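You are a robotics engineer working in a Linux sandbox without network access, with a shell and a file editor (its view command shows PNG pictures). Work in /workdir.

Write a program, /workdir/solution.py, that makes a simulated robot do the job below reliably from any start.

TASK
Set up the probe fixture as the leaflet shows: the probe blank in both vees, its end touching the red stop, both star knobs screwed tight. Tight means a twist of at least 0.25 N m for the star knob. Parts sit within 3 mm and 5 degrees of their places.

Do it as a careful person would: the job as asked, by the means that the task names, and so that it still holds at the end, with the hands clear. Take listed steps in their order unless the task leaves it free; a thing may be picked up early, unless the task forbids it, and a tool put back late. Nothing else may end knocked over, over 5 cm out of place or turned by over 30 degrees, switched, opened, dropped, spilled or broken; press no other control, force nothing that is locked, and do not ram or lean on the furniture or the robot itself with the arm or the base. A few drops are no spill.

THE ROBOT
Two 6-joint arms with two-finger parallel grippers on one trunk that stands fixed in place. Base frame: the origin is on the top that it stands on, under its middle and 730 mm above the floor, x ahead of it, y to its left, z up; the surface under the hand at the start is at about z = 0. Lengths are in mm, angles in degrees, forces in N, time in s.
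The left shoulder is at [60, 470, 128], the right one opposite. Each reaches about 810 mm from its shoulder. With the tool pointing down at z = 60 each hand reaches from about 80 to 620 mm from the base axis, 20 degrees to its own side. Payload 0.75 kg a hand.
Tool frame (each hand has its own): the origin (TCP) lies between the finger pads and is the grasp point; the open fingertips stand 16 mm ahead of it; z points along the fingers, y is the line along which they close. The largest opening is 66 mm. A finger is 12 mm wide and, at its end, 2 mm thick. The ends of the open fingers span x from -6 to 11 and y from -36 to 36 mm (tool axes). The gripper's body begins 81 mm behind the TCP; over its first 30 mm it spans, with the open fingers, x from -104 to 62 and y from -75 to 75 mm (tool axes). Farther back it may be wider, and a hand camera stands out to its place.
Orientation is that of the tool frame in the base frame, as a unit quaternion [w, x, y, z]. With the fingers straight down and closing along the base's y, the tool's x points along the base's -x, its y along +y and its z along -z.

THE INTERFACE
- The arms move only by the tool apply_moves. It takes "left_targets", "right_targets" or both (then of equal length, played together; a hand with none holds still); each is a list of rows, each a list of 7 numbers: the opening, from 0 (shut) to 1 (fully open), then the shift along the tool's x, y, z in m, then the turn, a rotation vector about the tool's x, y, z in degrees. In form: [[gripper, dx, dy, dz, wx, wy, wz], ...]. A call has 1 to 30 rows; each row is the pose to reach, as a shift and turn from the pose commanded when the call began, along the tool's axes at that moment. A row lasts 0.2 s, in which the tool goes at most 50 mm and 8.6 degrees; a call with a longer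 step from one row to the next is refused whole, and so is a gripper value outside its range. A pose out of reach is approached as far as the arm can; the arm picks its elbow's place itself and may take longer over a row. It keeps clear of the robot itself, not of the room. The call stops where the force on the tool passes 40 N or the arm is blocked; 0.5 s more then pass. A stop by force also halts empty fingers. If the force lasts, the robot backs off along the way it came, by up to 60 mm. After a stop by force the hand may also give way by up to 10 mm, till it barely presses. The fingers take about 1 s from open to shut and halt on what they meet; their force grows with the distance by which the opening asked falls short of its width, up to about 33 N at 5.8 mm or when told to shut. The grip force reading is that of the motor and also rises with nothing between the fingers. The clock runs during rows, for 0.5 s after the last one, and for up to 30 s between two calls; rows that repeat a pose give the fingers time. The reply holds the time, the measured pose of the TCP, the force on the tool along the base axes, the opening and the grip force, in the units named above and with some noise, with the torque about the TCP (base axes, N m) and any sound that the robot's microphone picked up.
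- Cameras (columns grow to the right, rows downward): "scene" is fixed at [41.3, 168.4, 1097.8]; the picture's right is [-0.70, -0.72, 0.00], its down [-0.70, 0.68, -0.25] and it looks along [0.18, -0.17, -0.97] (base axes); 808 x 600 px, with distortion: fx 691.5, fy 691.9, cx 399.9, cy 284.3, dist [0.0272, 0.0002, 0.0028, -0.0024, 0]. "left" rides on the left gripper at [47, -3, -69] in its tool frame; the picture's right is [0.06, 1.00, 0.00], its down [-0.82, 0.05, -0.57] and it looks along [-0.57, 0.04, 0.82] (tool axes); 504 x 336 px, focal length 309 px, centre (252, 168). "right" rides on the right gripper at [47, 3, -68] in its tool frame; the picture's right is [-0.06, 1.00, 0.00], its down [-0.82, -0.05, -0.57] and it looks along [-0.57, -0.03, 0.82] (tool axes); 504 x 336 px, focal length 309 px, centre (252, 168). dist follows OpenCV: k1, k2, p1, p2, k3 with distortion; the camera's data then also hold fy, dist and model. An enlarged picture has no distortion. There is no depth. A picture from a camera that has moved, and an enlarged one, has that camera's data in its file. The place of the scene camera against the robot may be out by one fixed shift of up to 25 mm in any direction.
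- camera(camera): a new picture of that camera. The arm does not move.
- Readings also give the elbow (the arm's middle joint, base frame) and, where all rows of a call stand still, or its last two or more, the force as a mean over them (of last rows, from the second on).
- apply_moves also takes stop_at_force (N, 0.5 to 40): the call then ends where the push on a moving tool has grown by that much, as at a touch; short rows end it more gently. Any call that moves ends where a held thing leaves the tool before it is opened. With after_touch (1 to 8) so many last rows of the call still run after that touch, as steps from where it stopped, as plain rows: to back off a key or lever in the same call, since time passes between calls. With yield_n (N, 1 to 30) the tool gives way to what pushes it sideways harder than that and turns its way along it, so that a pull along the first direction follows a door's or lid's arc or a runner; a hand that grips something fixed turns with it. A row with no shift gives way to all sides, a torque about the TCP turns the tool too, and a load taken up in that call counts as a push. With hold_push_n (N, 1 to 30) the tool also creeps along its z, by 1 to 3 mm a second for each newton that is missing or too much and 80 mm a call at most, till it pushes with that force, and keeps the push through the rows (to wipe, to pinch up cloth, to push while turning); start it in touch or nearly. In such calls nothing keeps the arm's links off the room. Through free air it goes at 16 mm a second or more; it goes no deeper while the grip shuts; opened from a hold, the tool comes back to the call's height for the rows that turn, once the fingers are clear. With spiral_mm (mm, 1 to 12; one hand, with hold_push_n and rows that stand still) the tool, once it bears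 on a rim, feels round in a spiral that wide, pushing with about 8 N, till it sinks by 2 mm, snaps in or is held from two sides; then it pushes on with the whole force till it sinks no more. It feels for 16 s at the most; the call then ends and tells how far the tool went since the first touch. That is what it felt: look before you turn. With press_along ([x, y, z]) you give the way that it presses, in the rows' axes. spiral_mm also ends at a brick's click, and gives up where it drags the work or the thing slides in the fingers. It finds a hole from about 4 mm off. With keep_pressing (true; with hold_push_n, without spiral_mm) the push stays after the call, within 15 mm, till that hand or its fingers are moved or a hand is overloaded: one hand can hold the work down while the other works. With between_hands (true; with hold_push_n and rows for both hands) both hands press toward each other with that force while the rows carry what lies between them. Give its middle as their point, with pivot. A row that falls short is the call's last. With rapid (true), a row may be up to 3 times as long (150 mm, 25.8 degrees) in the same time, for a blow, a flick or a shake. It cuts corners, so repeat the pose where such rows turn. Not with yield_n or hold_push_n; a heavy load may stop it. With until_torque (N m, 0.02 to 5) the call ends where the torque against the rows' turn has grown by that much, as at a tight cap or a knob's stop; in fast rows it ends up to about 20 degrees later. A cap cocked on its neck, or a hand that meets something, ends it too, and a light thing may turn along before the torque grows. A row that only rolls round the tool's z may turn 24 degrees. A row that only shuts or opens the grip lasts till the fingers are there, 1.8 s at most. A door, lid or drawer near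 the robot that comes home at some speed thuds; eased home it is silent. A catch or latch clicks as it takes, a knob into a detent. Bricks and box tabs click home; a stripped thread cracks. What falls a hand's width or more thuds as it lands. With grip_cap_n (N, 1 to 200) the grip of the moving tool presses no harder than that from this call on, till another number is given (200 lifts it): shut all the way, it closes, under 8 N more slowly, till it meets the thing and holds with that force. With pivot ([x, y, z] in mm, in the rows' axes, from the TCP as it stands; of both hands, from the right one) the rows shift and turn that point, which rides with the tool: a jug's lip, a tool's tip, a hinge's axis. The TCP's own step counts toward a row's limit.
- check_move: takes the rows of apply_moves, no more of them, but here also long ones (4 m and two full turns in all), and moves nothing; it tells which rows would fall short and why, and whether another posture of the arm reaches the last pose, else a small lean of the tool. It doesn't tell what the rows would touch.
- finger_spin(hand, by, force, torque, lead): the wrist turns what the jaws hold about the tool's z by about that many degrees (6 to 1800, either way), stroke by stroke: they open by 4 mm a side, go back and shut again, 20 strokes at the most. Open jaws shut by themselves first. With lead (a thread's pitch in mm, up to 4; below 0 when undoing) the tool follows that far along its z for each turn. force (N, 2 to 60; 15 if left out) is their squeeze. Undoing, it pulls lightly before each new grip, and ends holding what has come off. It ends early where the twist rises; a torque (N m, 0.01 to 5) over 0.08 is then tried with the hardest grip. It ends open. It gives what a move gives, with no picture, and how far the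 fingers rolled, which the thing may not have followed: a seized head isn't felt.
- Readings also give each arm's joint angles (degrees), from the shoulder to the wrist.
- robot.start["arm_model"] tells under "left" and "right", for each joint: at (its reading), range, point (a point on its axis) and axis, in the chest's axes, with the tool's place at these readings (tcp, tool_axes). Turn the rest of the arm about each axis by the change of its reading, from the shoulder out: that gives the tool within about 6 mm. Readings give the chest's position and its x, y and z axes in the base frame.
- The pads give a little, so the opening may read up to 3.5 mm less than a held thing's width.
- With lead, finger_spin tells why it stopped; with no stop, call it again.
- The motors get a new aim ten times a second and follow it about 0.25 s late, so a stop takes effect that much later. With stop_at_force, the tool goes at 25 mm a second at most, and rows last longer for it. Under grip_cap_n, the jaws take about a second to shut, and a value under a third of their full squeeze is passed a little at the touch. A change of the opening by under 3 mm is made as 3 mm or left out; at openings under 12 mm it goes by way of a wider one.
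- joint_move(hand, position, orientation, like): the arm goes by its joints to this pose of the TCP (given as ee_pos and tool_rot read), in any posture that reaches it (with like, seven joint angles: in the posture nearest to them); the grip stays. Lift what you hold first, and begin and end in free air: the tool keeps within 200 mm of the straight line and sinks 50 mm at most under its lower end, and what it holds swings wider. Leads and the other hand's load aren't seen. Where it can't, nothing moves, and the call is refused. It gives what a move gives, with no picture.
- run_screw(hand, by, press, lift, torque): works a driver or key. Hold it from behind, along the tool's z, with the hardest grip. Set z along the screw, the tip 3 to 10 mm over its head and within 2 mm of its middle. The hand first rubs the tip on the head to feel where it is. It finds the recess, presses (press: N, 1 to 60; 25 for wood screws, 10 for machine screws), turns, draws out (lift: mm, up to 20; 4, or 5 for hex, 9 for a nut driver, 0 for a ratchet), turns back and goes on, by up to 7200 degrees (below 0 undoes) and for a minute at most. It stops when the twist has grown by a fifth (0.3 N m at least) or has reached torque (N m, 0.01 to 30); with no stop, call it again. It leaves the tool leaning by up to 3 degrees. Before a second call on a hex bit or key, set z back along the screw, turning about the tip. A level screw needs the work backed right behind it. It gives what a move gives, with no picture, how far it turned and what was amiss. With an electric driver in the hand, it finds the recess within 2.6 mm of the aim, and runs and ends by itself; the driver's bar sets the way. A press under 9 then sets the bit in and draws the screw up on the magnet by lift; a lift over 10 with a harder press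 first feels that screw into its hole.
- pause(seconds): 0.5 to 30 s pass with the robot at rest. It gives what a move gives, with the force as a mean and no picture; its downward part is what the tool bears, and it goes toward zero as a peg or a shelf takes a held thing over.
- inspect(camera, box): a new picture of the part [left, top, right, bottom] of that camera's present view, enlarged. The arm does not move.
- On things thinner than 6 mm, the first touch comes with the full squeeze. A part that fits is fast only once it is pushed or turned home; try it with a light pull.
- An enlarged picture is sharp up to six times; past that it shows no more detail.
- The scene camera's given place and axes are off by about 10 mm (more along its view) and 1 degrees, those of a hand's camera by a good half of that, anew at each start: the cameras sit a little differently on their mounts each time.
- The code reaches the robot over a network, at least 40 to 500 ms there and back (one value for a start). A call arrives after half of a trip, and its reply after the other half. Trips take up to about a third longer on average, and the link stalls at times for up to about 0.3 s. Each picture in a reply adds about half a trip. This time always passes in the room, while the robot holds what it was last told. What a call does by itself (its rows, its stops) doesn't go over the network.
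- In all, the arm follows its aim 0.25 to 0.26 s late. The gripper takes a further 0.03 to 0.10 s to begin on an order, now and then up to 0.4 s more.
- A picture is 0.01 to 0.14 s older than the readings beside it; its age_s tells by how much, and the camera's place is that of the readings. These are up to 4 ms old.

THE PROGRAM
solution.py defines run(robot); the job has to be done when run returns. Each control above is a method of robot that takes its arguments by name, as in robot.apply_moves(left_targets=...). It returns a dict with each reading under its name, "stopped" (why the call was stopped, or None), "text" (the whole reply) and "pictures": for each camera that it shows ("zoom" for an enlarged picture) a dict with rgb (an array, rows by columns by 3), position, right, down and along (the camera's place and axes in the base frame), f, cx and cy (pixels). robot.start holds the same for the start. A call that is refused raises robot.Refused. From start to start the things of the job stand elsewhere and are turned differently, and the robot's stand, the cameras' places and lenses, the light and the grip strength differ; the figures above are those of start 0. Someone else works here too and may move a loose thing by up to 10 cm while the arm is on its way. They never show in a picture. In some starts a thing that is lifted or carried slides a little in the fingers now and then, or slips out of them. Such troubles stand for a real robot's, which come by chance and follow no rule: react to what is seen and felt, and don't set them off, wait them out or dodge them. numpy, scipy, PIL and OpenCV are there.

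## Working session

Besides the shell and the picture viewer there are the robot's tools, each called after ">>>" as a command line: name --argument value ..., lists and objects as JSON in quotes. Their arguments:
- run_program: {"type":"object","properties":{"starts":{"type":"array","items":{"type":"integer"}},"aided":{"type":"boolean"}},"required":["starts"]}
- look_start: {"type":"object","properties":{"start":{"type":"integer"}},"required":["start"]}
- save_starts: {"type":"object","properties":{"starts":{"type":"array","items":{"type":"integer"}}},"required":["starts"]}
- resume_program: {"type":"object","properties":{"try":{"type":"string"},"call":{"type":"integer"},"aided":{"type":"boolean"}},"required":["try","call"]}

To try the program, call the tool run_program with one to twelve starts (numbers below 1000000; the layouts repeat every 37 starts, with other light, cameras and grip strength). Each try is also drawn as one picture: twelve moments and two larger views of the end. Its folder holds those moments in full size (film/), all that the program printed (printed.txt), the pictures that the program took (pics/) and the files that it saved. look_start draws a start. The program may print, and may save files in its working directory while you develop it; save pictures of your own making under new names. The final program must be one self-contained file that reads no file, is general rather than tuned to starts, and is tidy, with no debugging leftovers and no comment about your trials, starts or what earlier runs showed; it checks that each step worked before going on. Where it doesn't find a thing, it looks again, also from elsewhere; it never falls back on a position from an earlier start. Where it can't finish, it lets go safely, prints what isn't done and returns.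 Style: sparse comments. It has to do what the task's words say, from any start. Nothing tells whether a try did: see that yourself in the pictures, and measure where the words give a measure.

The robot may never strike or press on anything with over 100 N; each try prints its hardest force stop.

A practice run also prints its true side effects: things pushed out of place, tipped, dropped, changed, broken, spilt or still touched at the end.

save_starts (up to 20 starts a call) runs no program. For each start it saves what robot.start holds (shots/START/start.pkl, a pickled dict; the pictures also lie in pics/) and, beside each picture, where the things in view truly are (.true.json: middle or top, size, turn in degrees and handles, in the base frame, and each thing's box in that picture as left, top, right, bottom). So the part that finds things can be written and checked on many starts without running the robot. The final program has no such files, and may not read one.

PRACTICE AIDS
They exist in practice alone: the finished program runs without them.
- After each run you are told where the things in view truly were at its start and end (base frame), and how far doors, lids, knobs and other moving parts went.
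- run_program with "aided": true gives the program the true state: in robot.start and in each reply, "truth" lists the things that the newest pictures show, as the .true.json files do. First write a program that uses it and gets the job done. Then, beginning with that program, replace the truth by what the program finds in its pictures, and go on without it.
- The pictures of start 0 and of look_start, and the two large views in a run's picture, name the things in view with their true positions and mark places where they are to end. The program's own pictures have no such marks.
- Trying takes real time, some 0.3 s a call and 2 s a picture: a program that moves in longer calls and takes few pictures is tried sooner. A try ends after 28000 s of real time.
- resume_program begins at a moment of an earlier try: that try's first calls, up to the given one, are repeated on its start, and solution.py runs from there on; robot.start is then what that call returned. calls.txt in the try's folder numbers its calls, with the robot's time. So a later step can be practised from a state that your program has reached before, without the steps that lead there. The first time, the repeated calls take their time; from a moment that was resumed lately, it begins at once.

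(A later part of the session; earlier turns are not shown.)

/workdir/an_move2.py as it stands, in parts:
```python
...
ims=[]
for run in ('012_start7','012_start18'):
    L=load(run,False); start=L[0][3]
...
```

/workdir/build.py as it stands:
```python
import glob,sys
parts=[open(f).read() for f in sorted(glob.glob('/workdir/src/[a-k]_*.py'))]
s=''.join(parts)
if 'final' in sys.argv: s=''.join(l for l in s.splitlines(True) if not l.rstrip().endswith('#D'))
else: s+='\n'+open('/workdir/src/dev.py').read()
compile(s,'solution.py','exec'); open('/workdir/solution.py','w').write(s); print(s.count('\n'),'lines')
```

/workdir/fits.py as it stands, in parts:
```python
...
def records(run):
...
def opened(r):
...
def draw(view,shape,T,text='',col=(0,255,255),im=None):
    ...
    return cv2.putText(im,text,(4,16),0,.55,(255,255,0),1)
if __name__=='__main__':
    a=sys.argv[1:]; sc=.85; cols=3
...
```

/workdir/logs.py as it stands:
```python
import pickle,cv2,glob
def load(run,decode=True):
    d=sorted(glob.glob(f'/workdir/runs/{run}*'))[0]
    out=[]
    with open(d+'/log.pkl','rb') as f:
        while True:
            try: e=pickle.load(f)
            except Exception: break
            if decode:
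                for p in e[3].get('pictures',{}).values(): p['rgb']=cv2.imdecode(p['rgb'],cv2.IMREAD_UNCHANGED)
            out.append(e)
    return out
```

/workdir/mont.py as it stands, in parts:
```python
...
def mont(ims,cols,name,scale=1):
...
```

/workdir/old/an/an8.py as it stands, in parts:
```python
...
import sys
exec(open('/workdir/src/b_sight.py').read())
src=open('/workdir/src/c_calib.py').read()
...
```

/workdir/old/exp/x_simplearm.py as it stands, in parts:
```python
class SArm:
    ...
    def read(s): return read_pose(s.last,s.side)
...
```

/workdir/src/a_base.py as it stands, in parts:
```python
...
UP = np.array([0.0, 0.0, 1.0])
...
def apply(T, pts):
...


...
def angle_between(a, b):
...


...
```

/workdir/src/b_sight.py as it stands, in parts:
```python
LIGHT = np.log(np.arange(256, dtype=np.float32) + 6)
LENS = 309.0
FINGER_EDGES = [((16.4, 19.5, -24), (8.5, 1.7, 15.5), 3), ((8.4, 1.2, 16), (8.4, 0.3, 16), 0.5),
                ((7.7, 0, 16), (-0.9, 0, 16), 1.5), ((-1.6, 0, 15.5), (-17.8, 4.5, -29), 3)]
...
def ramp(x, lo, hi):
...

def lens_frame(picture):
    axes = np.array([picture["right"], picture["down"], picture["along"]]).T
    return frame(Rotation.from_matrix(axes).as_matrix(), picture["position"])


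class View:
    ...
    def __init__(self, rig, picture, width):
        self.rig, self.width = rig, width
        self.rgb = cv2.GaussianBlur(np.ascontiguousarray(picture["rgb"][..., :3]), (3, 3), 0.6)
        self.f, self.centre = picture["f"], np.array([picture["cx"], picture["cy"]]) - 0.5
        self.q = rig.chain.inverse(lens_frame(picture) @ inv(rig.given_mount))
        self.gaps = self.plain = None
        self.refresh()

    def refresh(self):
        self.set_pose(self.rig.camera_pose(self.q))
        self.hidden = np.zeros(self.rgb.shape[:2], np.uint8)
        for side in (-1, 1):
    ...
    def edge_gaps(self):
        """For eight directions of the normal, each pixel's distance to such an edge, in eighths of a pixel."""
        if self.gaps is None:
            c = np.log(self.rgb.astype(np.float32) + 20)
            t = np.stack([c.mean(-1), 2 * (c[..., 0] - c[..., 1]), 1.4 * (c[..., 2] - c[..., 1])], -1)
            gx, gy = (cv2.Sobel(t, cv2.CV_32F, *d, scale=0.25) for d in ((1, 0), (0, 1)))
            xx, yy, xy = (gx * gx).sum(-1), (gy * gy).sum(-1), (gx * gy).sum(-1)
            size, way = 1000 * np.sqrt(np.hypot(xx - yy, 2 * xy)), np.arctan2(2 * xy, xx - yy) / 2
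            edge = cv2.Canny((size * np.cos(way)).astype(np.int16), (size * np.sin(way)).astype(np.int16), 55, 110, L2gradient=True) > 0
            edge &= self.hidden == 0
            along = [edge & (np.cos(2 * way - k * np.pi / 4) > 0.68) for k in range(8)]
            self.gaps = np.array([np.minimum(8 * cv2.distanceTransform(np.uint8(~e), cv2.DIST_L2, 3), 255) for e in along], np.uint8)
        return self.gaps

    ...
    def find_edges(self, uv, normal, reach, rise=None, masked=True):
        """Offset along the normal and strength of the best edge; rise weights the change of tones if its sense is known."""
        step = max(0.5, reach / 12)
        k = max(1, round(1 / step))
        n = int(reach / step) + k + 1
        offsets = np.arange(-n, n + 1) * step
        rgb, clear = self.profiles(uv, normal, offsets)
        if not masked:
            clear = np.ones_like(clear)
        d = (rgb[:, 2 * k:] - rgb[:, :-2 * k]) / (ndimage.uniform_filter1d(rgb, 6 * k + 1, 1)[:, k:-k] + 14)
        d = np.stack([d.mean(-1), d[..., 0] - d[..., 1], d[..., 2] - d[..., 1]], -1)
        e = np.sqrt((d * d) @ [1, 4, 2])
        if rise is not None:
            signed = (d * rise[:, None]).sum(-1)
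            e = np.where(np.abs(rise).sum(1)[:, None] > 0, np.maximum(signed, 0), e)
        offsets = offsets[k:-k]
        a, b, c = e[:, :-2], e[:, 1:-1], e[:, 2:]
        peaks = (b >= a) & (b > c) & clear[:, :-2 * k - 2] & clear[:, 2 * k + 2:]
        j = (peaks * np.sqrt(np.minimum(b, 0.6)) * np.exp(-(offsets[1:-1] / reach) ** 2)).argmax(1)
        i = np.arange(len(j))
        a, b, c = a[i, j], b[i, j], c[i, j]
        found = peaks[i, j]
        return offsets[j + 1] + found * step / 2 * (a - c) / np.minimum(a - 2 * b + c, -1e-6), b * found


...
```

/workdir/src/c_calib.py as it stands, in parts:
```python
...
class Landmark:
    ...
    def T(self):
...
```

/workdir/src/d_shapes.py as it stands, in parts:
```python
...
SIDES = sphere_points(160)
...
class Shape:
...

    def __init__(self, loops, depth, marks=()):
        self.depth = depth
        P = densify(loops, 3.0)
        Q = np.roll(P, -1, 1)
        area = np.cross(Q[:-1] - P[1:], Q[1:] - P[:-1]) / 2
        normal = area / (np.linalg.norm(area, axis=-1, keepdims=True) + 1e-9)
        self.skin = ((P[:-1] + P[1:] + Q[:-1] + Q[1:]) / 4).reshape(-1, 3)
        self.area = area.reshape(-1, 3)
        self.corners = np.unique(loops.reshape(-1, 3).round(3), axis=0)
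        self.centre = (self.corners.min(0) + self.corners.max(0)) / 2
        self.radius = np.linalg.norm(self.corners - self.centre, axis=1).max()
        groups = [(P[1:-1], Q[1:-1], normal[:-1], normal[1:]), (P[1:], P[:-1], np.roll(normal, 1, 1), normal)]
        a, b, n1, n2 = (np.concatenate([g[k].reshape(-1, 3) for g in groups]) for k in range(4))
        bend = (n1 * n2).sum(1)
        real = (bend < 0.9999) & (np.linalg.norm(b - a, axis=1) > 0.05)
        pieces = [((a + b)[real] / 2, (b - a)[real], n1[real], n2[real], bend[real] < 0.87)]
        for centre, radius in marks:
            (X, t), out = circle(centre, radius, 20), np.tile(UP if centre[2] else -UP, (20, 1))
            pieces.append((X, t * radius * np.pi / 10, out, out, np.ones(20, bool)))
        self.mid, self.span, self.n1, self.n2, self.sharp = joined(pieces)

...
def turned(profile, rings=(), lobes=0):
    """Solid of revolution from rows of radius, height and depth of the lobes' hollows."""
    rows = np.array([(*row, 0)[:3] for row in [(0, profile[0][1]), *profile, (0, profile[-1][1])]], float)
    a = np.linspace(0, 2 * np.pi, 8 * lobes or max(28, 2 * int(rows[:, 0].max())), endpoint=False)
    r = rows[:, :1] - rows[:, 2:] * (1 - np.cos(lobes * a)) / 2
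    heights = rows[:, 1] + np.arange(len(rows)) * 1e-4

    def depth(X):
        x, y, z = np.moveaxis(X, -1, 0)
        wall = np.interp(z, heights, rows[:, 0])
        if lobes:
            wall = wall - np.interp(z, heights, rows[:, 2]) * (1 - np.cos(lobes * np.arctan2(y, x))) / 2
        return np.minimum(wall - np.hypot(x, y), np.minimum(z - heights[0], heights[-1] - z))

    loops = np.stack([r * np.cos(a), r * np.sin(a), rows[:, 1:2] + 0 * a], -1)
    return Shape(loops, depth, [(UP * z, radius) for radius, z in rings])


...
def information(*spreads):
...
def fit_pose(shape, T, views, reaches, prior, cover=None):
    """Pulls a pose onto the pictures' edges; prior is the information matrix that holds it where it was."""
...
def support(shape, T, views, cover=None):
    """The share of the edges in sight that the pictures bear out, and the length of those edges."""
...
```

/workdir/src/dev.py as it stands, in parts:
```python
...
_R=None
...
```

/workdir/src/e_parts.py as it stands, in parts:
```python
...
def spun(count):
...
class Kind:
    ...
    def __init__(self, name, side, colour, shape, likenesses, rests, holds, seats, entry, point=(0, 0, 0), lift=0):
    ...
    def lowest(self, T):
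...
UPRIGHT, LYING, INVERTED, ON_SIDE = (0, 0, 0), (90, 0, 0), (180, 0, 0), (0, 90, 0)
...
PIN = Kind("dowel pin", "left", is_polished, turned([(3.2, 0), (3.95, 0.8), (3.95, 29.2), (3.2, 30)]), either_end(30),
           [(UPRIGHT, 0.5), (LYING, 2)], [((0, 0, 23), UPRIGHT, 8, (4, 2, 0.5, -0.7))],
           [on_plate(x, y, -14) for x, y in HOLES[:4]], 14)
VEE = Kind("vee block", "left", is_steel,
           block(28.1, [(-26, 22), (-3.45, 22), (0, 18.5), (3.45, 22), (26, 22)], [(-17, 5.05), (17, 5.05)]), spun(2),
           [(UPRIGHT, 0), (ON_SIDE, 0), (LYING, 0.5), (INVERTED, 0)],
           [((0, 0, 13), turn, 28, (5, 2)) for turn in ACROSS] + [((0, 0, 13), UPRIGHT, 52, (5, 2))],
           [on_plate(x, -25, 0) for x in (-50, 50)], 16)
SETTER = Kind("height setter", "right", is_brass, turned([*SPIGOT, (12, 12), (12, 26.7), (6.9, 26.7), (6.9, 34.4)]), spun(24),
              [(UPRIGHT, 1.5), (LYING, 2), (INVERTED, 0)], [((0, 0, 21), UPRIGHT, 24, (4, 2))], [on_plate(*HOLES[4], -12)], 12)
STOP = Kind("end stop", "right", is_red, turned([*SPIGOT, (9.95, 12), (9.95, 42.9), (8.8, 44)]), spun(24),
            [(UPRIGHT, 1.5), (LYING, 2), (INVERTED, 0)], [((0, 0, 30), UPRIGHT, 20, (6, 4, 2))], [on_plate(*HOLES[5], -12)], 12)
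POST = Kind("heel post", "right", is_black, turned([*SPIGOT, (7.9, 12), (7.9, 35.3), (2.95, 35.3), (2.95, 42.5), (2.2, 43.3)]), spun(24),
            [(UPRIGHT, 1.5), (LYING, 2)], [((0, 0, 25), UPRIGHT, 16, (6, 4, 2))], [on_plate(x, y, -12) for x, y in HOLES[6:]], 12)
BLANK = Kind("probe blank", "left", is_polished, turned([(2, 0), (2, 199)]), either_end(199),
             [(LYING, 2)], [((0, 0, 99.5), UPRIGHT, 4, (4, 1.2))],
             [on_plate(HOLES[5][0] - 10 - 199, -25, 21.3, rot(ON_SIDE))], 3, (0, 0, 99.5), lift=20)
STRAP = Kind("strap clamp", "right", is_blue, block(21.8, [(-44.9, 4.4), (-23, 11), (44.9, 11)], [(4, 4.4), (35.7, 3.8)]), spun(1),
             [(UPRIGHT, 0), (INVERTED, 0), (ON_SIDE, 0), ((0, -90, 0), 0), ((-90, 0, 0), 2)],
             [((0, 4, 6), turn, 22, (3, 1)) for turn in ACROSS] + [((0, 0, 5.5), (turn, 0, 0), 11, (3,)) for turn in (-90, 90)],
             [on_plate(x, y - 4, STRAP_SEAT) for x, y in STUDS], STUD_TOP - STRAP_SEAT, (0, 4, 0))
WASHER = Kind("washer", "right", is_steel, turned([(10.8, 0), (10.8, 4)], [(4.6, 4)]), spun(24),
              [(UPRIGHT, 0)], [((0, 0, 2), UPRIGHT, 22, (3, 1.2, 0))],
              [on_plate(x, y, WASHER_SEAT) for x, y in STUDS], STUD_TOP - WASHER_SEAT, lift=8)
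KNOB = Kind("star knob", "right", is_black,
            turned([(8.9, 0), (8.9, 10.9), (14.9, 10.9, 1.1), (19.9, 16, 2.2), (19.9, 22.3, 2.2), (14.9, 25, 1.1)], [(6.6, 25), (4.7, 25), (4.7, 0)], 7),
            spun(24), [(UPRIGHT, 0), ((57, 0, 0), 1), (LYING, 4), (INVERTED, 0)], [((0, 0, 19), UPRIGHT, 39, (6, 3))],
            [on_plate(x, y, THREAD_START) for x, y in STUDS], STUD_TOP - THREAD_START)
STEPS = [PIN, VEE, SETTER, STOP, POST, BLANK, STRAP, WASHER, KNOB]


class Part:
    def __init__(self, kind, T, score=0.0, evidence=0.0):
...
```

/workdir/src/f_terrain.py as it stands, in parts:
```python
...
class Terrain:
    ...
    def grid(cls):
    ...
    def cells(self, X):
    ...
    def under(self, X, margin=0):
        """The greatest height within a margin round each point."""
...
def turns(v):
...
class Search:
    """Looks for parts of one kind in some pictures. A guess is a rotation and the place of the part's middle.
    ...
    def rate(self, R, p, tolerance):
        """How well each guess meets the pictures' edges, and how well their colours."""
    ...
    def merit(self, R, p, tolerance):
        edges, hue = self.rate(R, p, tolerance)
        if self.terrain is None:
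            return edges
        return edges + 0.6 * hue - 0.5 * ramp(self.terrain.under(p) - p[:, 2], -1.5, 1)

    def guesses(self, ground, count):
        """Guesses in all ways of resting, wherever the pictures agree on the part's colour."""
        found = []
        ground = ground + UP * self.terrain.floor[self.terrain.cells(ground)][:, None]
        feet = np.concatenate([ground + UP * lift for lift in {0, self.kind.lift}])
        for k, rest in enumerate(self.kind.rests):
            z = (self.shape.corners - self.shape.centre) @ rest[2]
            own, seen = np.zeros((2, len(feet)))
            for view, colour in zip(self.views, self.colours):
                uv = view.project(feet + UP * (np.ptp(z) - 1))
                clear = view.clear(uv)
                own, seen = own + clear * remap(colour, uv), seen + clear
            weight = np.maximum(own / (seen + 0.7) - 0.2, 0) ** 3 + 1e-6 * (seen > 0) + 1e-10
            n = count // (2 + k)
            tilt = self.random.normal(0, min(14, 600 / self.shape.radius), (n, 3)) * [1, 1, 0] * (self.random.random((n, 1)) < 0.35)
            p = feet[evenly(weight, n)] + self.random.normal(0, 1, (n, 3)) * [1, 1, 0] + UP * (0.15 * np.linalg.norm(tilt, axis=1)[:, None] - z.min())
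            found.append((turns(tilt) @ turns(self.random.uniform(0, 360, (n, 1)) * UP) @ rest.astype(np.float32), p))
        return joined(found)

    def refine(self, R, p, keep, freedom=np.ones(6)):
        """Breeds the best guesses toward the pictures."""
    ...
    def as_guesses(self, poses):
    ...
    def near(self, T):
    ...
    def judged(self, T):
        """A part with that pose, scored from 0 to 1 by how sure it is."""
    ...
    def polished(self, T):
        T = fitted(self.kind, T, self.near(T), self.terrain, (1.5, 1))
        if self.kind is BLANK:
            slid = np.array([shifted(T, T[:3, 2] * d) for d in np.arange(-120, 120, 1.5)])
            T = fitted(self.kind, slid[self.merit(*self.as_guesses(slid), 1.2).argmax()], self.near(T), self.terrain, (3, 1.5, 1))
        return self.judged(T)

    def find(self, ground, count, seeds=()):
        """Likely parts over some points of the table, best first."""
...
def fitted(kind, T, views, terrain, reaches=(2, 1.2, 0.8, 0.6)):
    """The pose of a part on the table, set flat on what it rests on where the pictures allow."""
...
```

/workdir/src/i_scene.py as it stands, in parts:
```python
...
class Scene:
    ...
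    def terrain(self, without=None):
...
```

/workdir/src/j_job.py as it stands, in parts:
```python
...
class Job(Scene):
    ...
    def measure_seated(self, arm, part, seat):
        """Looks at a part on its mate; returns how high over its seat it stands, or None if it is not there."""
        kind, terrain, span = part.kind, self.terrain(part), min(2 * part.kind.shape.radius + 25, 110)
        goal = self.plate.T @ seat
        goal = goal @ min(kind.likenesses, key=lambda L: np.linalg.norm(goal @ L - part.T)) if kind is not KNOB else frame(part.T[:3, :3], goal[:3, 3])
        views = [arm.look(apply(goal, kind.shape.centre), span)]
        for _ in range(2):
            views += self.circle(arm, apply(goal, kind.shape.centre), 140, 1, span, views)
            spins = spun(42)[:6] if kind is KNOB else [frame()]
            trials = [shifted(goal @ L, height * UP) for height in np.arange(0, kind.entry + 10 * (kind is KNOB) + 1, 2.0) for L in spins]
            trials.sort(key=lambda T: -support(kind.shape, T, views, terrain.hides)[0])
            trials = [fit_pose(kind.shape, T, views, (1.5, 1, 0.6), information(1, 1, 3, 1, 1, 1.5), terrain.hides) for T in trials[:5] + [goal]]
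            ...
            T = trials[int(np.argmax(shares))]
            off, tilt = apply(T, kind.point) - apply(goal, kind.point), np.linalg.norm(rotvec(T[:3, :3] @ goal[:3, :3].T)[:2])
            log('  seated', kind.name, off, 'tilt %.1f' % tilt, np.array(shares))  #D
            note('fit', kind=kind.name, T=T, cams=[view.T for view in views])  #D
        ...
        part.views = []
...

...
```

View /workdir/tmp/m.png

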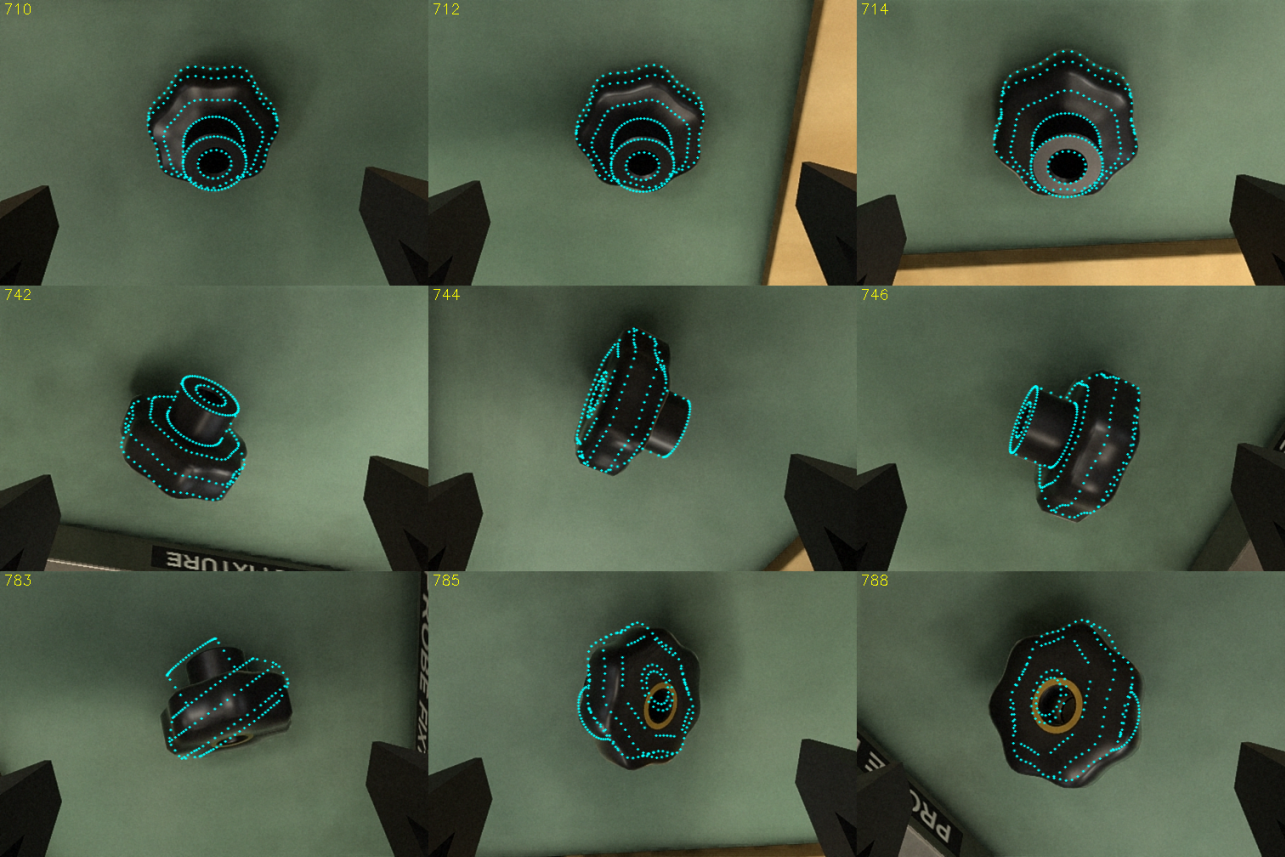

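```bash
cd /workdir && export OMP_NUM_THREADS=1 && python - <<'E'
import re
def sub(f,a,b,n=1):
    s=open(f).read(); assert s.count(a)>=1,(f,a); open(f,'w').write(s.replace(a,b) if n==0 else s.replace(a,b,n))
open('/workdir/ed.py','w').write('''def sub(f,a,b,n=1):
    f='/workdir/src/'+f; s=open(f).read(); assert s.count(a)>=1,(f,a); assert n==0 or s.count(a)==1,('many',f,a); open(f,'w').write(s.replace(a,b))
''')
from ed import sub
sub('b_sight.py','''def lens_frame(picture):''','''def contrast(d):
    """Size of colour differences, with hue weighted over brightness."""
    return np.sqrt(d.mean(-1) ** 2 + 4 * (d[..., 0] - d[..., 1]) ** 2 + 2 * (d[..., 2] - d[..., 1]) ** 2)


def lens_frame(picture):''')
sub('b_sight.py','''        self.gaps = self.plain = None
        self.refresh()
''','''        self.gaps = self.plain = None
        rows = self.rgb[:self.rgb.shape[0] // 6 * 6].reshape(-1, 6, *self.rgb.shape[1:])[:, :3].mean(1)
        self.grain = np.median(contrast(rows[:, 2::3] - rows[:, :-2:3]))
        self.n = _R and _R.n  #D
        self.refresh()
''')
sub('b_sight.py','''        d = (rgb[:, 2 * k:] - rgb[:, :-2 * k]) / (ndimage.uniform_filter1d(rgb, 6 * k + 1, 1)[:, k:-k] + 14)
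        d = np.stack([d.mean(-1), d[..., 0] - d[..., 1], d[..., 2] - d[..., 1]], -1)
        e = np.sqrt((d * d) @ [1, 4, 2])
        if rise is not None:
            signed = (d * rise[:, None]).sum(-1)
''','''        d = rgb[:, 2 * k:] - rgb[:, :-2 * k]
        d *= np.maximum(1 - GRAIN * self.grain / (contrast(d) + 1e-6), 0)[..., None] / (ndimage.uniform_filter1d(rgb, 6 * k + 1, 1)[:, k:-k] + 14)
        e = contrast(d)
        if rise is not None:
            signed = (np.stack([d.mean(-1), d[..., 0] - d[..., 1], d[..., 2] - d[..., 1]], -1) * rise[:, None]).sum(-1)
''')
sub('b_sight.py','LENS = 309.0\n','LENS, GRAIN = 309.0, 1.5\n')
sub('d_shapes.py','def __init__(self, loops, depth, marks=()):','def __init__(self, loops, depth, marks=(), creased=True):')
sub('d_shapes.py','n2[real], bend[real] < 0.87)]','n2[real], (bend[real] < 0.87) & creased)]')
sub('d_shapes.py','for radius, z in rings])','for radius, z in rings], not lobes)')
sub('e_parts.py','[(6.6, 25), (4.7, 25), (4.7, 0)], 7)','[(6.6, 25), (4.7, 25), (4.7, 0), (8.8, 0)], 7)')
sub('e_parts.py','((57, 0, 0), 1)','((45, 0, 0), 1)')
E
python build.py; cat > t_knob.py <<'E'
exec(open('/workdir/fits.py').read().split("if __name__")[0])
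R=records('012_start7')
ims=[]
for r in R:
    if r['n'] in(714,746,788,796,897) :
        k,views,t=opened(r); out=[]
        for GRAIN in (0,1.5,2.5):
            s=Search(k,views,t); X=t.grid(); c=apply(r['T'],k.shape.centre)
            f=s.find(X[np.linalg.norm((X-c)[...,:2],axis=-1)<16],4000,[])
            print(r['n'],GRAIN,'grain %.1f'%views[0].grain,'old %.2f'%s.judged(r['T']).score,[(round(p.score,2),round(angle_between(p.T[:3,2],UP))) for p in f[:4]],f[0].centre)
        if r['n'] in (788,796): ims+=[draw(v,k.shape,f[0].T,str(v.n)) for v in views]
mont(ims,3,'tmp/m.png',.85)
E
python t_knob.py | sed 's/np.float64//g'
```

```text
1964 lines
714 0 grain 2.8 old 0.62 [((0.51), 180)] [ 325.99 -427.5     8.92]
714 1.5 grain 2.8 old 0.52 [((0.26), 7)] [ 325.04 -427.75    1.38]
714 2.5 grain 2.8 old 0.46 [((0.24), 176)] [ 326.05 -427.5     8.79]
746 0 grain 2.9 old 0.65 [((0.66), 90)] [345.49 -34.57  19.8 ]
746 1.5 grain 2.9 old 0.47 [((0.5), 90)] [345.51 -34.61  19.79]
746 2.5 grain 2.9 old 0.43 [((0.45), 90)] [345.51 -34.61  19.79]
788 0 grain 2.9 old 0.54 [((0.58), 45)] [276.72 -44.12  12.95]
788 1.5 grain 2.9 old 0.23 [((0.44), 45)] [276.79 -43.84  13.43]
788 2.5 grain 2.9 old 0.20 [((0.4), 45)] [276.77 -43.72  13.5 ]
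796 0 grain 2.9 old 0.51 [((0.52), 152)] [277.76 -46.59  14.78]
796 1.5 grain 2.9 old 0.29 [((0.38), 45)] [276.98 -44.51  15.03]
796 2.5 grain 2.9 old 0.26 [((0.31), 45)] [276.93 -44.58  15.04]
897 0 grain 2.9 old 0.85 [((0.86), 0)] [ 325.53 -282.84   21.09]
897 1.5 grain 2.9 old 0.83 [((0.83), 0)] [ 325.52 -282.85   21.07]
897 2.5 grain 2.9 old 0.79 [((0.81), 0)] [ 325.52 -282.85   21.08]
```

View /workdir/tmp/m.png

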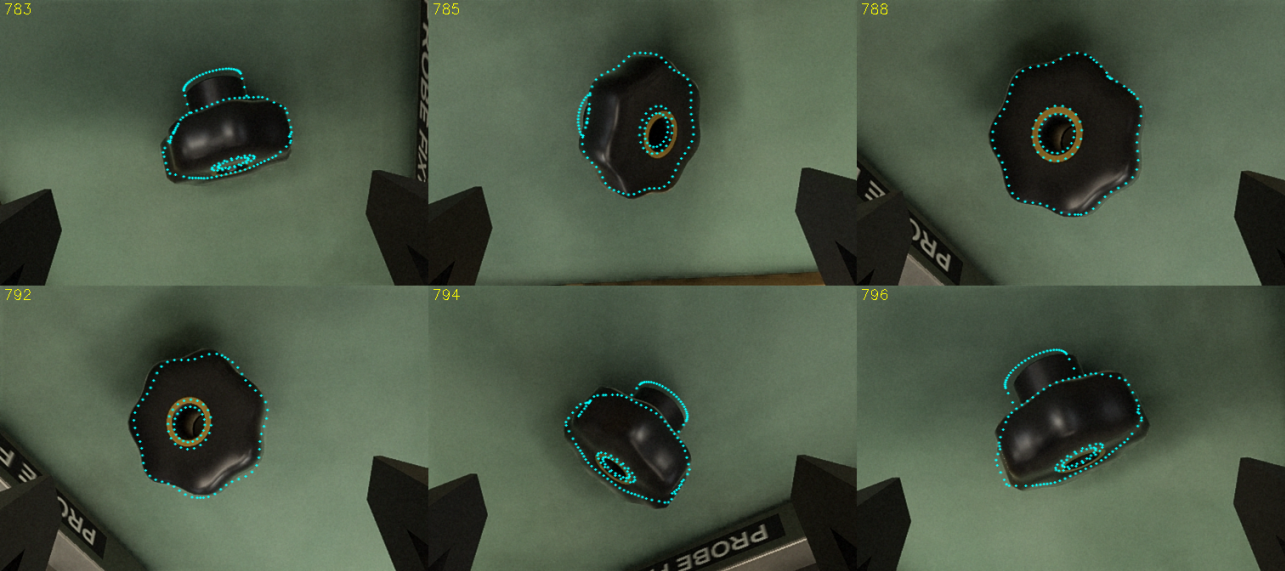

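```bash
cd /workdir && export OMP_NUM_THREADS=1 && cat > t_knob.py <<'E'
exec(open('/workdir/fits.py').read().split("if __name__")[0])
R=records('012_start7')
ims=[]
for r in R:
    if r['n'] in(714,746,788,796) :
        k,views,t=opened(r); out=[]
        s=Search(k,views,t); X=t.grid(); c=apply(r['T'],k.shape.centre)
        T0=s.find(X[np.linalg.norm((X-c)[...,:2],axis=-1)<16],4000,[r['T']])[0].T
        res=[]
        for L in spun(42)[:6]:
            T=fit_pose(k.shape,T0@L,views,(3,2,2,1.5,1,1,.6),information(9,9,9,5,5,5),t.hides)
            res.append((support(k.shape,T,views,t.hides)[0],T))
        sc,T=max(res,key=lambda x:x[0])
        print(r['n'],np.array([x[0] for x in res]),'tilt %.1f'%angle_between(T[:3,2],UP),apply(T,k.shape.centre),'low %.1f'%k.lowest(T),[round(support(k.shape,T,[v],t.hides)[0],2) for v in views])
        if r['n'] in (788,796,746): ims+=[cv2.resize(draw(v,k.shape,T,str(v.n))[30:300,90:420],None,fx=1.29,fy=1.29) for v in views]
mont(ims,3,'tmp/m.png')
E
python t_knob.py | sed 's/np.float64//g'
```

```text
714 [0.54 0.55 0.56 0.46 0.53 0.54] tilt 177.4 [ 324.83 -425.38   12.22] low -0.9 [(0.55), (0.58), (0.52)]
746 [0.57 0.57 0.54 0.52 0.59 0.58] tilt 91.8 [345.89 -34.59  20.86] low 1.4 [(0.57), (0.56), (0.58)]
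788 [0.32 0.34 0.29 0.3  0.25 0.29] tilt 61.5 [277.3  -45.24  15.56] low -0.3 [(0.31), (0.32), (0.35)]
796 [0.66 0.66 0.66 0.67 0.48 0.67] tilt 43.0 [277.63 -44.14  15.16] low -0.5 [(0.9), (0.55), (0.5)]
```

View /workdir/tmp/m.png

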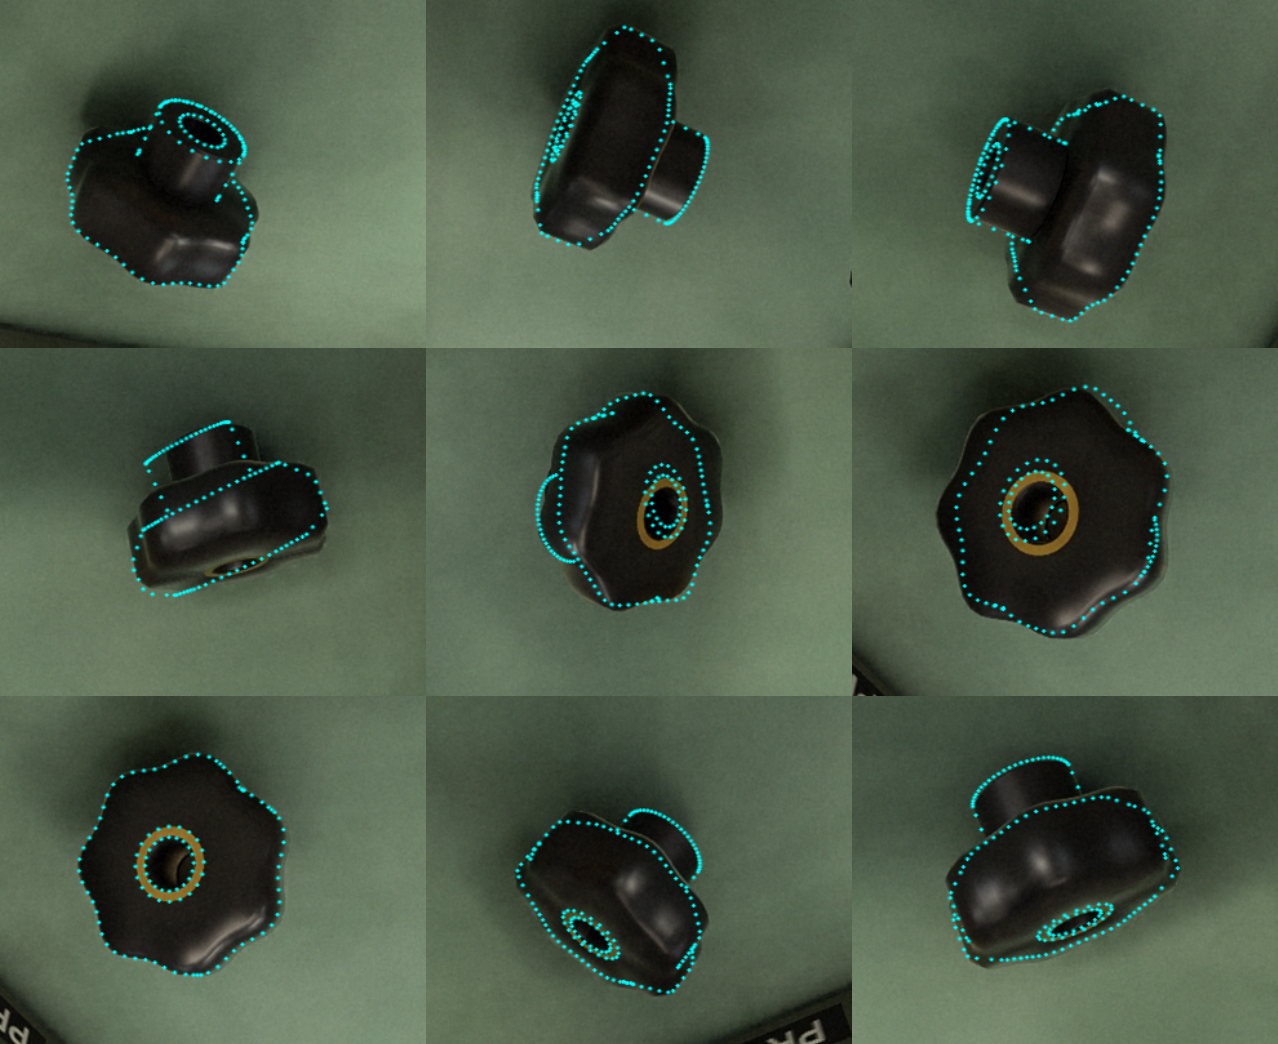

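```bash
cd /workdir && export OMP_NUM_THREADS=1 && cat > t_knob2.py <<'E'
exec(open('/workdir/fits.py').read().split("if __name__")[0])
R=records('012_start7'); data=[]
for r in R:
    if r['n'] in(714,746,754,762,796,897):
        k,views,t=opened(r)
        s=Search(k,views,t); X=t.grid(); c=apply(r['T'],k.shape.centre)
        T0=s.find(X[np.linalg.norm((X-c)[...,:2],axis=-1)<16],4000,[r['T']])[0].T
        T=max((fit_pose(k.shape,T0@L,views,(3,2,2,1.5,1,1,.6),information(9,9,9,5,5,5),t.hides) for L in spun(42)[:6]),key=lambda T:support(k.shape,T,views,t.hides)[0])
        data.append([T,views,t])
def make(p):
    rh,z1,r1,h1,R_,z2,h,z3,r4,h4,top=p
    return turned([(rh,0),(rh,z1),(r1,z1,h1),(R_,z2,h),(R_,z3,h),(r4,top,h4)],[(6.6,top),(4.7,top),(4.7,0),(rh-.1,0)],7)
def score(p,refit=False):
    sh=make(p); tot=[]
    for d in data:
        if refit: d[0]=fit_pose(sh,d[0],d[1],(1,.7,.6),information(9,9,9,5,5,5),d[2].hides)
        tot.append(support(sh,d[0],d[1],d[2].hides)[0])
    return np.array(tot)
p=np.array([8.9,10.9,14.9,1.1,19.9,16,2.2,22.3,14.9,1.1,25])
for step in (1.5,1,.6,.6,.3,.3):
    s=score(p,True); best=s.mean(); print(p,s)
    for j in range(len(p)):
        for sg in (1,-1):
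            while True:
                q=p.copy(); q[j]+=sg*step*(.4 if j in(0,3,4,6,9,10) else 1)
                if not (q[1]<q[5]<q[7]<q[10]) or q[3]<0 or q[9]<0: break
                v=score(q).mean()
                if v>best+1e-3: best,p=v,q
                else: break
print(p,score(p,True)); print([(round(angle_between(d[0][:3,2],UP),1),round(apply(d[0],[0,0,12.5])[2],1)) for d in data])
E
python t_knob2.py | sed 's/np.float64//g'
```

```text
[ 8.9 10.9 14.9  1.1 19.9 16.   2.2 22.3 14.9  1.1 25. ] [0.55 0.58 0.57 0.6  0.67 0.84]
[ 8.9  9.4 14.9  1.1 19.9 13.   2.2 22.3 16.4  1.7 25. ] [0.67 0.68 0.66 0.7  0.72 0.81]
[ 8.9  9.4 14.9  1.1 19.9 13.   2.2 22.3 16.4  1.7 25. ] [0.69 0.68 0.66 0.7  0.73 0.81]
[ 8.9   9.4  14.3   0.86 19.9  13.    2.2  22.3  16.4   1.46 25.  ] [0.7  0.7  0.66 0.72 0.73 0.81]
[ 8.9   9.4  14.3   0.86 19.9  13.    2.2  22.3  16.4   1.46 25.  ] [0.7  0.7  0.66 0.73 0.73 0.81]
[ 8.9   9.4  14.    0.86 19.9  12.7   2.2  22.6  16.4   1.46 25.  ] [0.68 0.72 0.68 0.74 0.74 0.84]
[ 8.9   9.4  14.    0.86 19.9  12.7   2.2  22.6  16.4   1.46 25.  ] [0.68 0.72 0.69 0.74 0.74 0.84]
[((179.5), (11.3)), ((91.9), (20.1)), ((89.6), (20.2)), ((91.7), (20.2)), ((43.3), (15.1)), ((0.3), (20.8))]
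```

```bash
cd /workdir && export OMP_NUM_THREADS=1 && python - <<'E'
from ed import sub
sub('e_parts.py','''turned([(8.9, 0), (8.9, 10.9), (14.9, 10.9, 1.1), (19.9, 16, 2.2), (19.9, 22.3, 2.2), (14.9, 25, 1.1)],''','''turned([(8.9, 0), (8.9, 9.5), (14, 9.5, 0.9), (19.9, 12.7, 2.2), (19.9, 22.6, 2.2), (16.4, 25, 1.5)],''')
sub('e_parts.py','[((0, 0, 19), UPRIGHT, 39, (6, 3))]','[((0, 0, 18), UPRIGHT, 40, (6, 3))]')
E
python build.py; cat > t_knob.py <<'E'
exec(open('/workdir/fits.py').read().split("if __name__")[0])
R=records('012_start7')
for r in R:
    if r['n'] in(714,746,788,796) :
        k,views,t=opened(r); out=[]
        s=Search(k,views,t); X=t.grid(); c=apply(r['T'],k.shape.centre); ground=X[np.linalg.norm((X-c)[...,:2],axis=-1)<16]
        for rep in range(3):
            Rr,p=s.guesses(ground,4000)
            Ts=s.refine(Rr,p,25); ps=[s.polished(T) for T in Ts]
            e,h=s.rate(*s.as_guesses(Ts),.7)
            print(r['n'],[(round(angle_between(T[:3,2],UP)),round(apply(T,k.shape.centre)[2]),round(a,2),round(b,2),round(q.score,2)) for T,a,b,q in zip(Ts,e,h,ps)][:6])
        b=s.polished(r['T']); print('   seed',b.score,b.centre,[np.array(s.rate(*s.as_guesses(b.T),tol)).ravel() for tol in (4,2,.7)])
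E
python t_knob.py | sed 's/np.float[0-9]*//g'
```

```text
1964 lines
714 [(179, 10, (0.63), (0.8), (0.58)), (49, 4, (0.55), (0.77), (0.12)), (94, 7, (0.48), (0.77), (0.07)), (9, 2, (0.46), (0.8), (0.13)), (49, 10, (0.47), (0.69), (0.16)), (45, 8, (0.46), (0.68), (0.16))]
714 [(178, 11, (0.66), (0.79), (0.58)), (44, 2, (0.53), (0.81), (0.1)), (45, 9, (0.49), (0.73), (0.16)), (94, 11, (0.46), (0.72), (0.15)), (45, 7, (0.47), (0.71), (0.18)), (91, 14, (0.48), (0.56), (0.14))]
714 [(177, 10, (0.66), (0.81), (0.57)), (49, 6, (0.5), (0.8), (0.14)), (95, 13, (0.52), (0.65), (0.16)), (43, 8, (0.47), (0.69), (0.14)), (45, 11, (0.44), (0.63), (0.18)), (44, 9, (0.4), (0.68), (0.11))]
   seed 0.5762462893251787 [ 324.64 -425.33   12.01] [array([0.81, 0.75], dtype=float32), array([0.79, 0.75], dtype=float32), array([0.67, 0.75], dtype=float32)]
746 [(88, 19, (0.59), (0.8), (0.57)), (90, 17, (0.48), (0.78), (0.13)), (161, 18, (0.48), (0.76), (0.16)), (46, 12, (0.45), (0.8), (0.14)), (87, 13, (0.44), (0.78), (0.16)), (178, 10, (0.43), (0.78), (0.12))]
746 [(89, 20, (0.57), (0.81), (0.64)), (47, 10, (0.49), (0.79), (0.12)), (74, 16, (0.48), (0.8), (0.14)), (149, 18, (0.5), (0.75), (0.18)), (82, 17, (0.45), (0.82), (0.14)), (167, 14, (0.48), (0.76), (0.13))]
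746 [(90, 19, (0.62), (0.79), (0.59)), (104, 13, (0.46), (0.83), (0.13)), (87, 19, (0.49), (0.77), (0.19)), (45, 9, (0.46), (0.82), (0.11)), (173, 15, (0.48), (0.79), (0.11)), (47, 13, (0.45), (0.78), (0.16))]
   seed 0.6396179330820774 [345.7  -34.58  19.69] [array([0.81, 0.76], dtype=float32), array([0.79, 0.76], dtype=float32), array([0.67, 0.76], dtype=float32)]
788 [(48, 12, (0.57), (0.76), (0.35)), (176, 12, (0.49), (0.84), (0.17)), (88, 14, (0.54), (0.76), (0.14)), (44, 9, (0.5), (0.78), (0.19)), (177, 11, (0.5), (0.73), (0.15)), (88, 18, (0.52), (0.7), (0.2))]
788 [(138, 14, (0.55), (0.78), (0.18)), (45, 10, (0.54), (0.8), (0.29)), (37, 6, (0.53), (0.78), (0.14)), (154, 12, (0.51), (0.77), (0.16)), (49, 12, (0.53), (0.72), (0.16)), (45, 12, (0.5), (0.75), (0.15))]
788 [(50, 12, (0.57), (0.79), (0.26)), (88, 15, (0.53), (0.75), (0.14)), (175, 10, (0.48), (0.81), (0.15)), (92, 14, (0.56), (0.67), (0.11)), (46, 11, (0.5), (0.76), (0.09)), (94, 18, (0.51), (0.71), (0.2))]
   seed 0.22874963155974748 [276.67 -45.81  13.07] [array([0.78, 0.7 ], dtype=float32), array([0.7, 0.7], dtype=float32), array([0.4, 0.7], dtype=float32)]
796 [(50, 14, (0.55), (0.79), (0.4)), (166, 9, (0.56), (0.77), (0.13)), (15, 8, (0.49), (0.77), (0.22)), (172, 13, (0.5), (0.73), (0.17)), (44, 9, (0.48), (0.73), (0.12)), (178, 10, (0.42), (0.75), (0.16))]
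796 [(48, 14, (0.63), (0.74), (0.66)), (170, 13, (0.51), (0.72), (0.19)), (135, 13, (0.49), (0.75), (0.14)), (170, 15, (0.47), (0.78), (0.17)), (170, 11, (0.45), (0.8), (0.15)), (82, 11, (0.45), (0.74), (0.18))]
796 [(49, 14, (0.56), (0.79), (0.42)), (49, 9, (0.55), (0.8), (0.33)), (93, 12, (0.53), (0.75), (0.19)), (177, 13, (0.47), (0.78), (0.17)), (7, 4, (0.47), (0.78), (0.17)), (159, 12, (0.47), (0.78), (0.16))]
   seed 0.34605784655088095 [276.28 -42.92  14.66] [array([0.78, 0.64], dtype=float32), array([0.7 , 0.64], dtype=float32), array([0.51, 0.64], dtype=float32)]
```

```bash
cd /workdir && export OMP_NUM_THREADS=1 && python - <<'E'
from ed import sub
sub('b_sight.py','''size, way = 1000 * np.sqrt(np.hypot(xx - yy, 2 * xy)), np.arctan2(2 * xy, xx - yy) / 2
''','''size, way = np.sqrt(np.hypot(xx - yy, 2 * xy)), np.arctan2(2 * xy, xx - yy) / 2
            size = 1000 * np.maximum(size - GRAIN * self.grain * np.exp(-t[..., 0]), 0)
''')
sub('b_sight.py','55, 110, L2gradient','CANNY, 2 * CANNY, L2gradient')
sub('b_sight.py','LENS, GRAIN = 309.0, 1.5','LENS, GRAIN, CANNY = 309.0, 1.5, 35')
sub('d_shapes.py','''        self.radius = np.linalg.norm(self.corners - self.centre, axis=1).max()
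''','''        self.radius = np.linalg.norm(self.corners - self.centre, axis=1).max()
        self.extremes = np.unique(self.corners[(self.corners @ SIDES[::3].T).argmax(0)], axis=0) - self.centre
''')
sub('f_terrain.py','''        edges, hue = self.rate(R, p, tolerance)
        if self.terrain is None:
            return edges
        return edges + 0.6 * hue - 0.5 * ramp(self.terrain.under(p) - p[:, 2], -1.5, 1)
''','''        if len(p) > 2000:
            return np.concatenate([self.merit(R[k:k + 2000], p[k:k + 2000], tolerance) for k in range(0, len(p), 2000)])
        edges, hue = self.rate(R, p, tolerance)
        if self.terrain is None:
            return edges
        X = self.shape.extremes @ R.transpose(0, 2, 1) + p[:, None]
        sunk = ramp((self.terrain.floor[self.terrain.cells(X)] - X[..., 2]).max(1), 1.5, 5) * (np.abs(R[:, 2, 2]) < 0.99)
        sunk = np.maximum(sunk, ramp(X[..., 2].min(1), -1, -3))
        buried = ramp(self.terrain.under(p) - p[:, 2], -1.5, 1) * ((R[:, 2, 2] < 0.97) | (self.kind not in RINGED))
        return edges + 0.6 * hue - 0.5 * buried - 0.2 * sunk
''')
sub('e_parts.py','''STEPS = [PIN, VEE, SETTER, STOP, POST, BLANK, STRAP, WASHER, KNOB]
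''','''STEPS = [PIN, VEE, SETTER, STOP, POST, BLANK, STRAP, WASHER, KNOB]
RINGED = STRAP, WASHER, KNOB
''')
sub('f_terrain.py','''            found.append((turns(tilt) @ turns(self.random.uniform(0, 360, (n, 1)) * UP) @ rest.astype(np.float32), p))
''','''            yaw, spin = (turns(self.random.uniform(0, most, (n, 1)) * UP) for most in (360, 360 * self.kind.round))
            found.append((turns(tilt) @ yaw @ rest.astype(np.float32) @ spin, p))
''')
sub('f_terrain.py','''        T = fitted(self.kind, T, self.near(T), self.terrain, (1.5, 1))
''','''        T = fitted(self.kind, T, self.near(T), self.terrain, (2.5, 1.5, 1))
''')
E
python build.py;python t_knob.py | sed 's/np.float[0-9]*//g' | cut -c1-150
```

```text
1974 lines
714 [(179, 12, (0.68), (0.82), (0.58)), (88, 19, (0.34), (0.57), (0.17)), (42, 15, (0.28), (0.68), (0.18)), (0, 11, (0.27), (0.6), (0.19)), (27, 15, (
714 [(179, 12, (0.66), (0.81), (0.57)), (37, 14, (0.29), (0.63), (0.19)), (47, 14, (0.24), (0.66), (0.19)), (7, 13, (0.25), (0.57), (0.22)), (90, 19, 
714 [(179, 12, (0.6), (0.8), (0.58)), (169, 14, (0.34), (0.68), (0.41)), (38, 14, (0.32), (0.6), (0.21)), (42, 15, (0.25), (0.68), (0.17)), (26, 15, (
   seed 0.5792625661959869 [ 324.63 -425.31   12.01] [array([0.8 , 0.76], dtype=float32), array([0.79, 0.76], dtype=float32), array([0.65, 0.76], dtyp
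746 [(89, 20, (0.7), (0.74), (0.66)), (65, 17, (0.31), (0.78), (0.19)), (42, 14, (0.25), (0.78), (0.1)), (154, 19, (0.24), (0.77), (0.18)), (45, 13, (
746 [(92, 20, (0.62), (0.78), (0.59)), (46, 16, (0.29), (0.75), (0.18)), (45, 15, (0.26), (0.75), (0.18)), (166, 18, (0.24), (0.76), (0.12)), (67, 17,
746 [(88, 20, (0.64), (0.76), (0.65)), (160, 19, (0.31), (0.75), (0.18)), (176, 14, (0.25), (0.77), (0.13)), (50, 14, (0.23), (0.8), (0.13)), (38, 14,
   seed 0.6636644465315301 [345.71 -34.57  19.63] [array([0.8 , 0.74], dtype=float32), array([0.78, 0.74], dtype=float32), array([0.64, 0.74], dtype=f
788 [(47, 14, (0.62), (0.72), (0.71)), (170, 15, (0.28), (0.79), (0.2)), (49, 15, (0.29), (0.76), (0.31)), (176, 13, (0.26), (0.75), (0.19)), (90, 19,
788 [(44, 15, (0.61), (0.72), (0.69)), (98, 21, (0.31), (0.69), (0.19)), (160, 16, (0.25), (0.79), (0.19)), (170, 15, (0.23), (0.8), (0.14)), (47, 14,
788 [(44, 15, (0.62), (0.68), (0.69)), (85, 19, (0.33), (0.71), (0.22)), (42, 14, (0.33), (0.7), (0.25)), (160, 19, (0.27), (0.78), (0.18)), (156, 17,
   seed 0.26164729232136014 [276.98 -45.72  14.13] [array([0.73, 0.69], dtype=float32), array([0.57, 0.69], dtype=float32), array([0.33, 0.69], dtype=
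796 [(46, 15, (0.69), (0.72), (0.7)), (155, 18, (0.33), (0.74), (0.24)), (179, 12, (0.3), (0.77), (0.21)), (180, 13, (0.23), (0.81), (0.21)), (47, 15,
796 [(48, 15, (0.59), (0.74), (0.7)), (152, 17, (0.31), (0.73), (0.19)), (173, 13, (0.27), (0.8), (0.19)), (170, 15, (0.27), (0.77), (0.19)), (153, 17
796 [(43, 15, (0.53), (0.66), (0.63)), (170, 15, (0.31), (0.79), (0.22)), (168, 16, (0.31), (0.74), (0.22)), (161, 16, (0.3), (0.74), (0.28)), (179, 1
   seed 0.35138272983221525 [276.32 -42.85  14.76] [array([0.75, 0.61], dtype=float32), array([0.63, 0.61], dtype=float32), array([0.39, 0.61], dtype=
```

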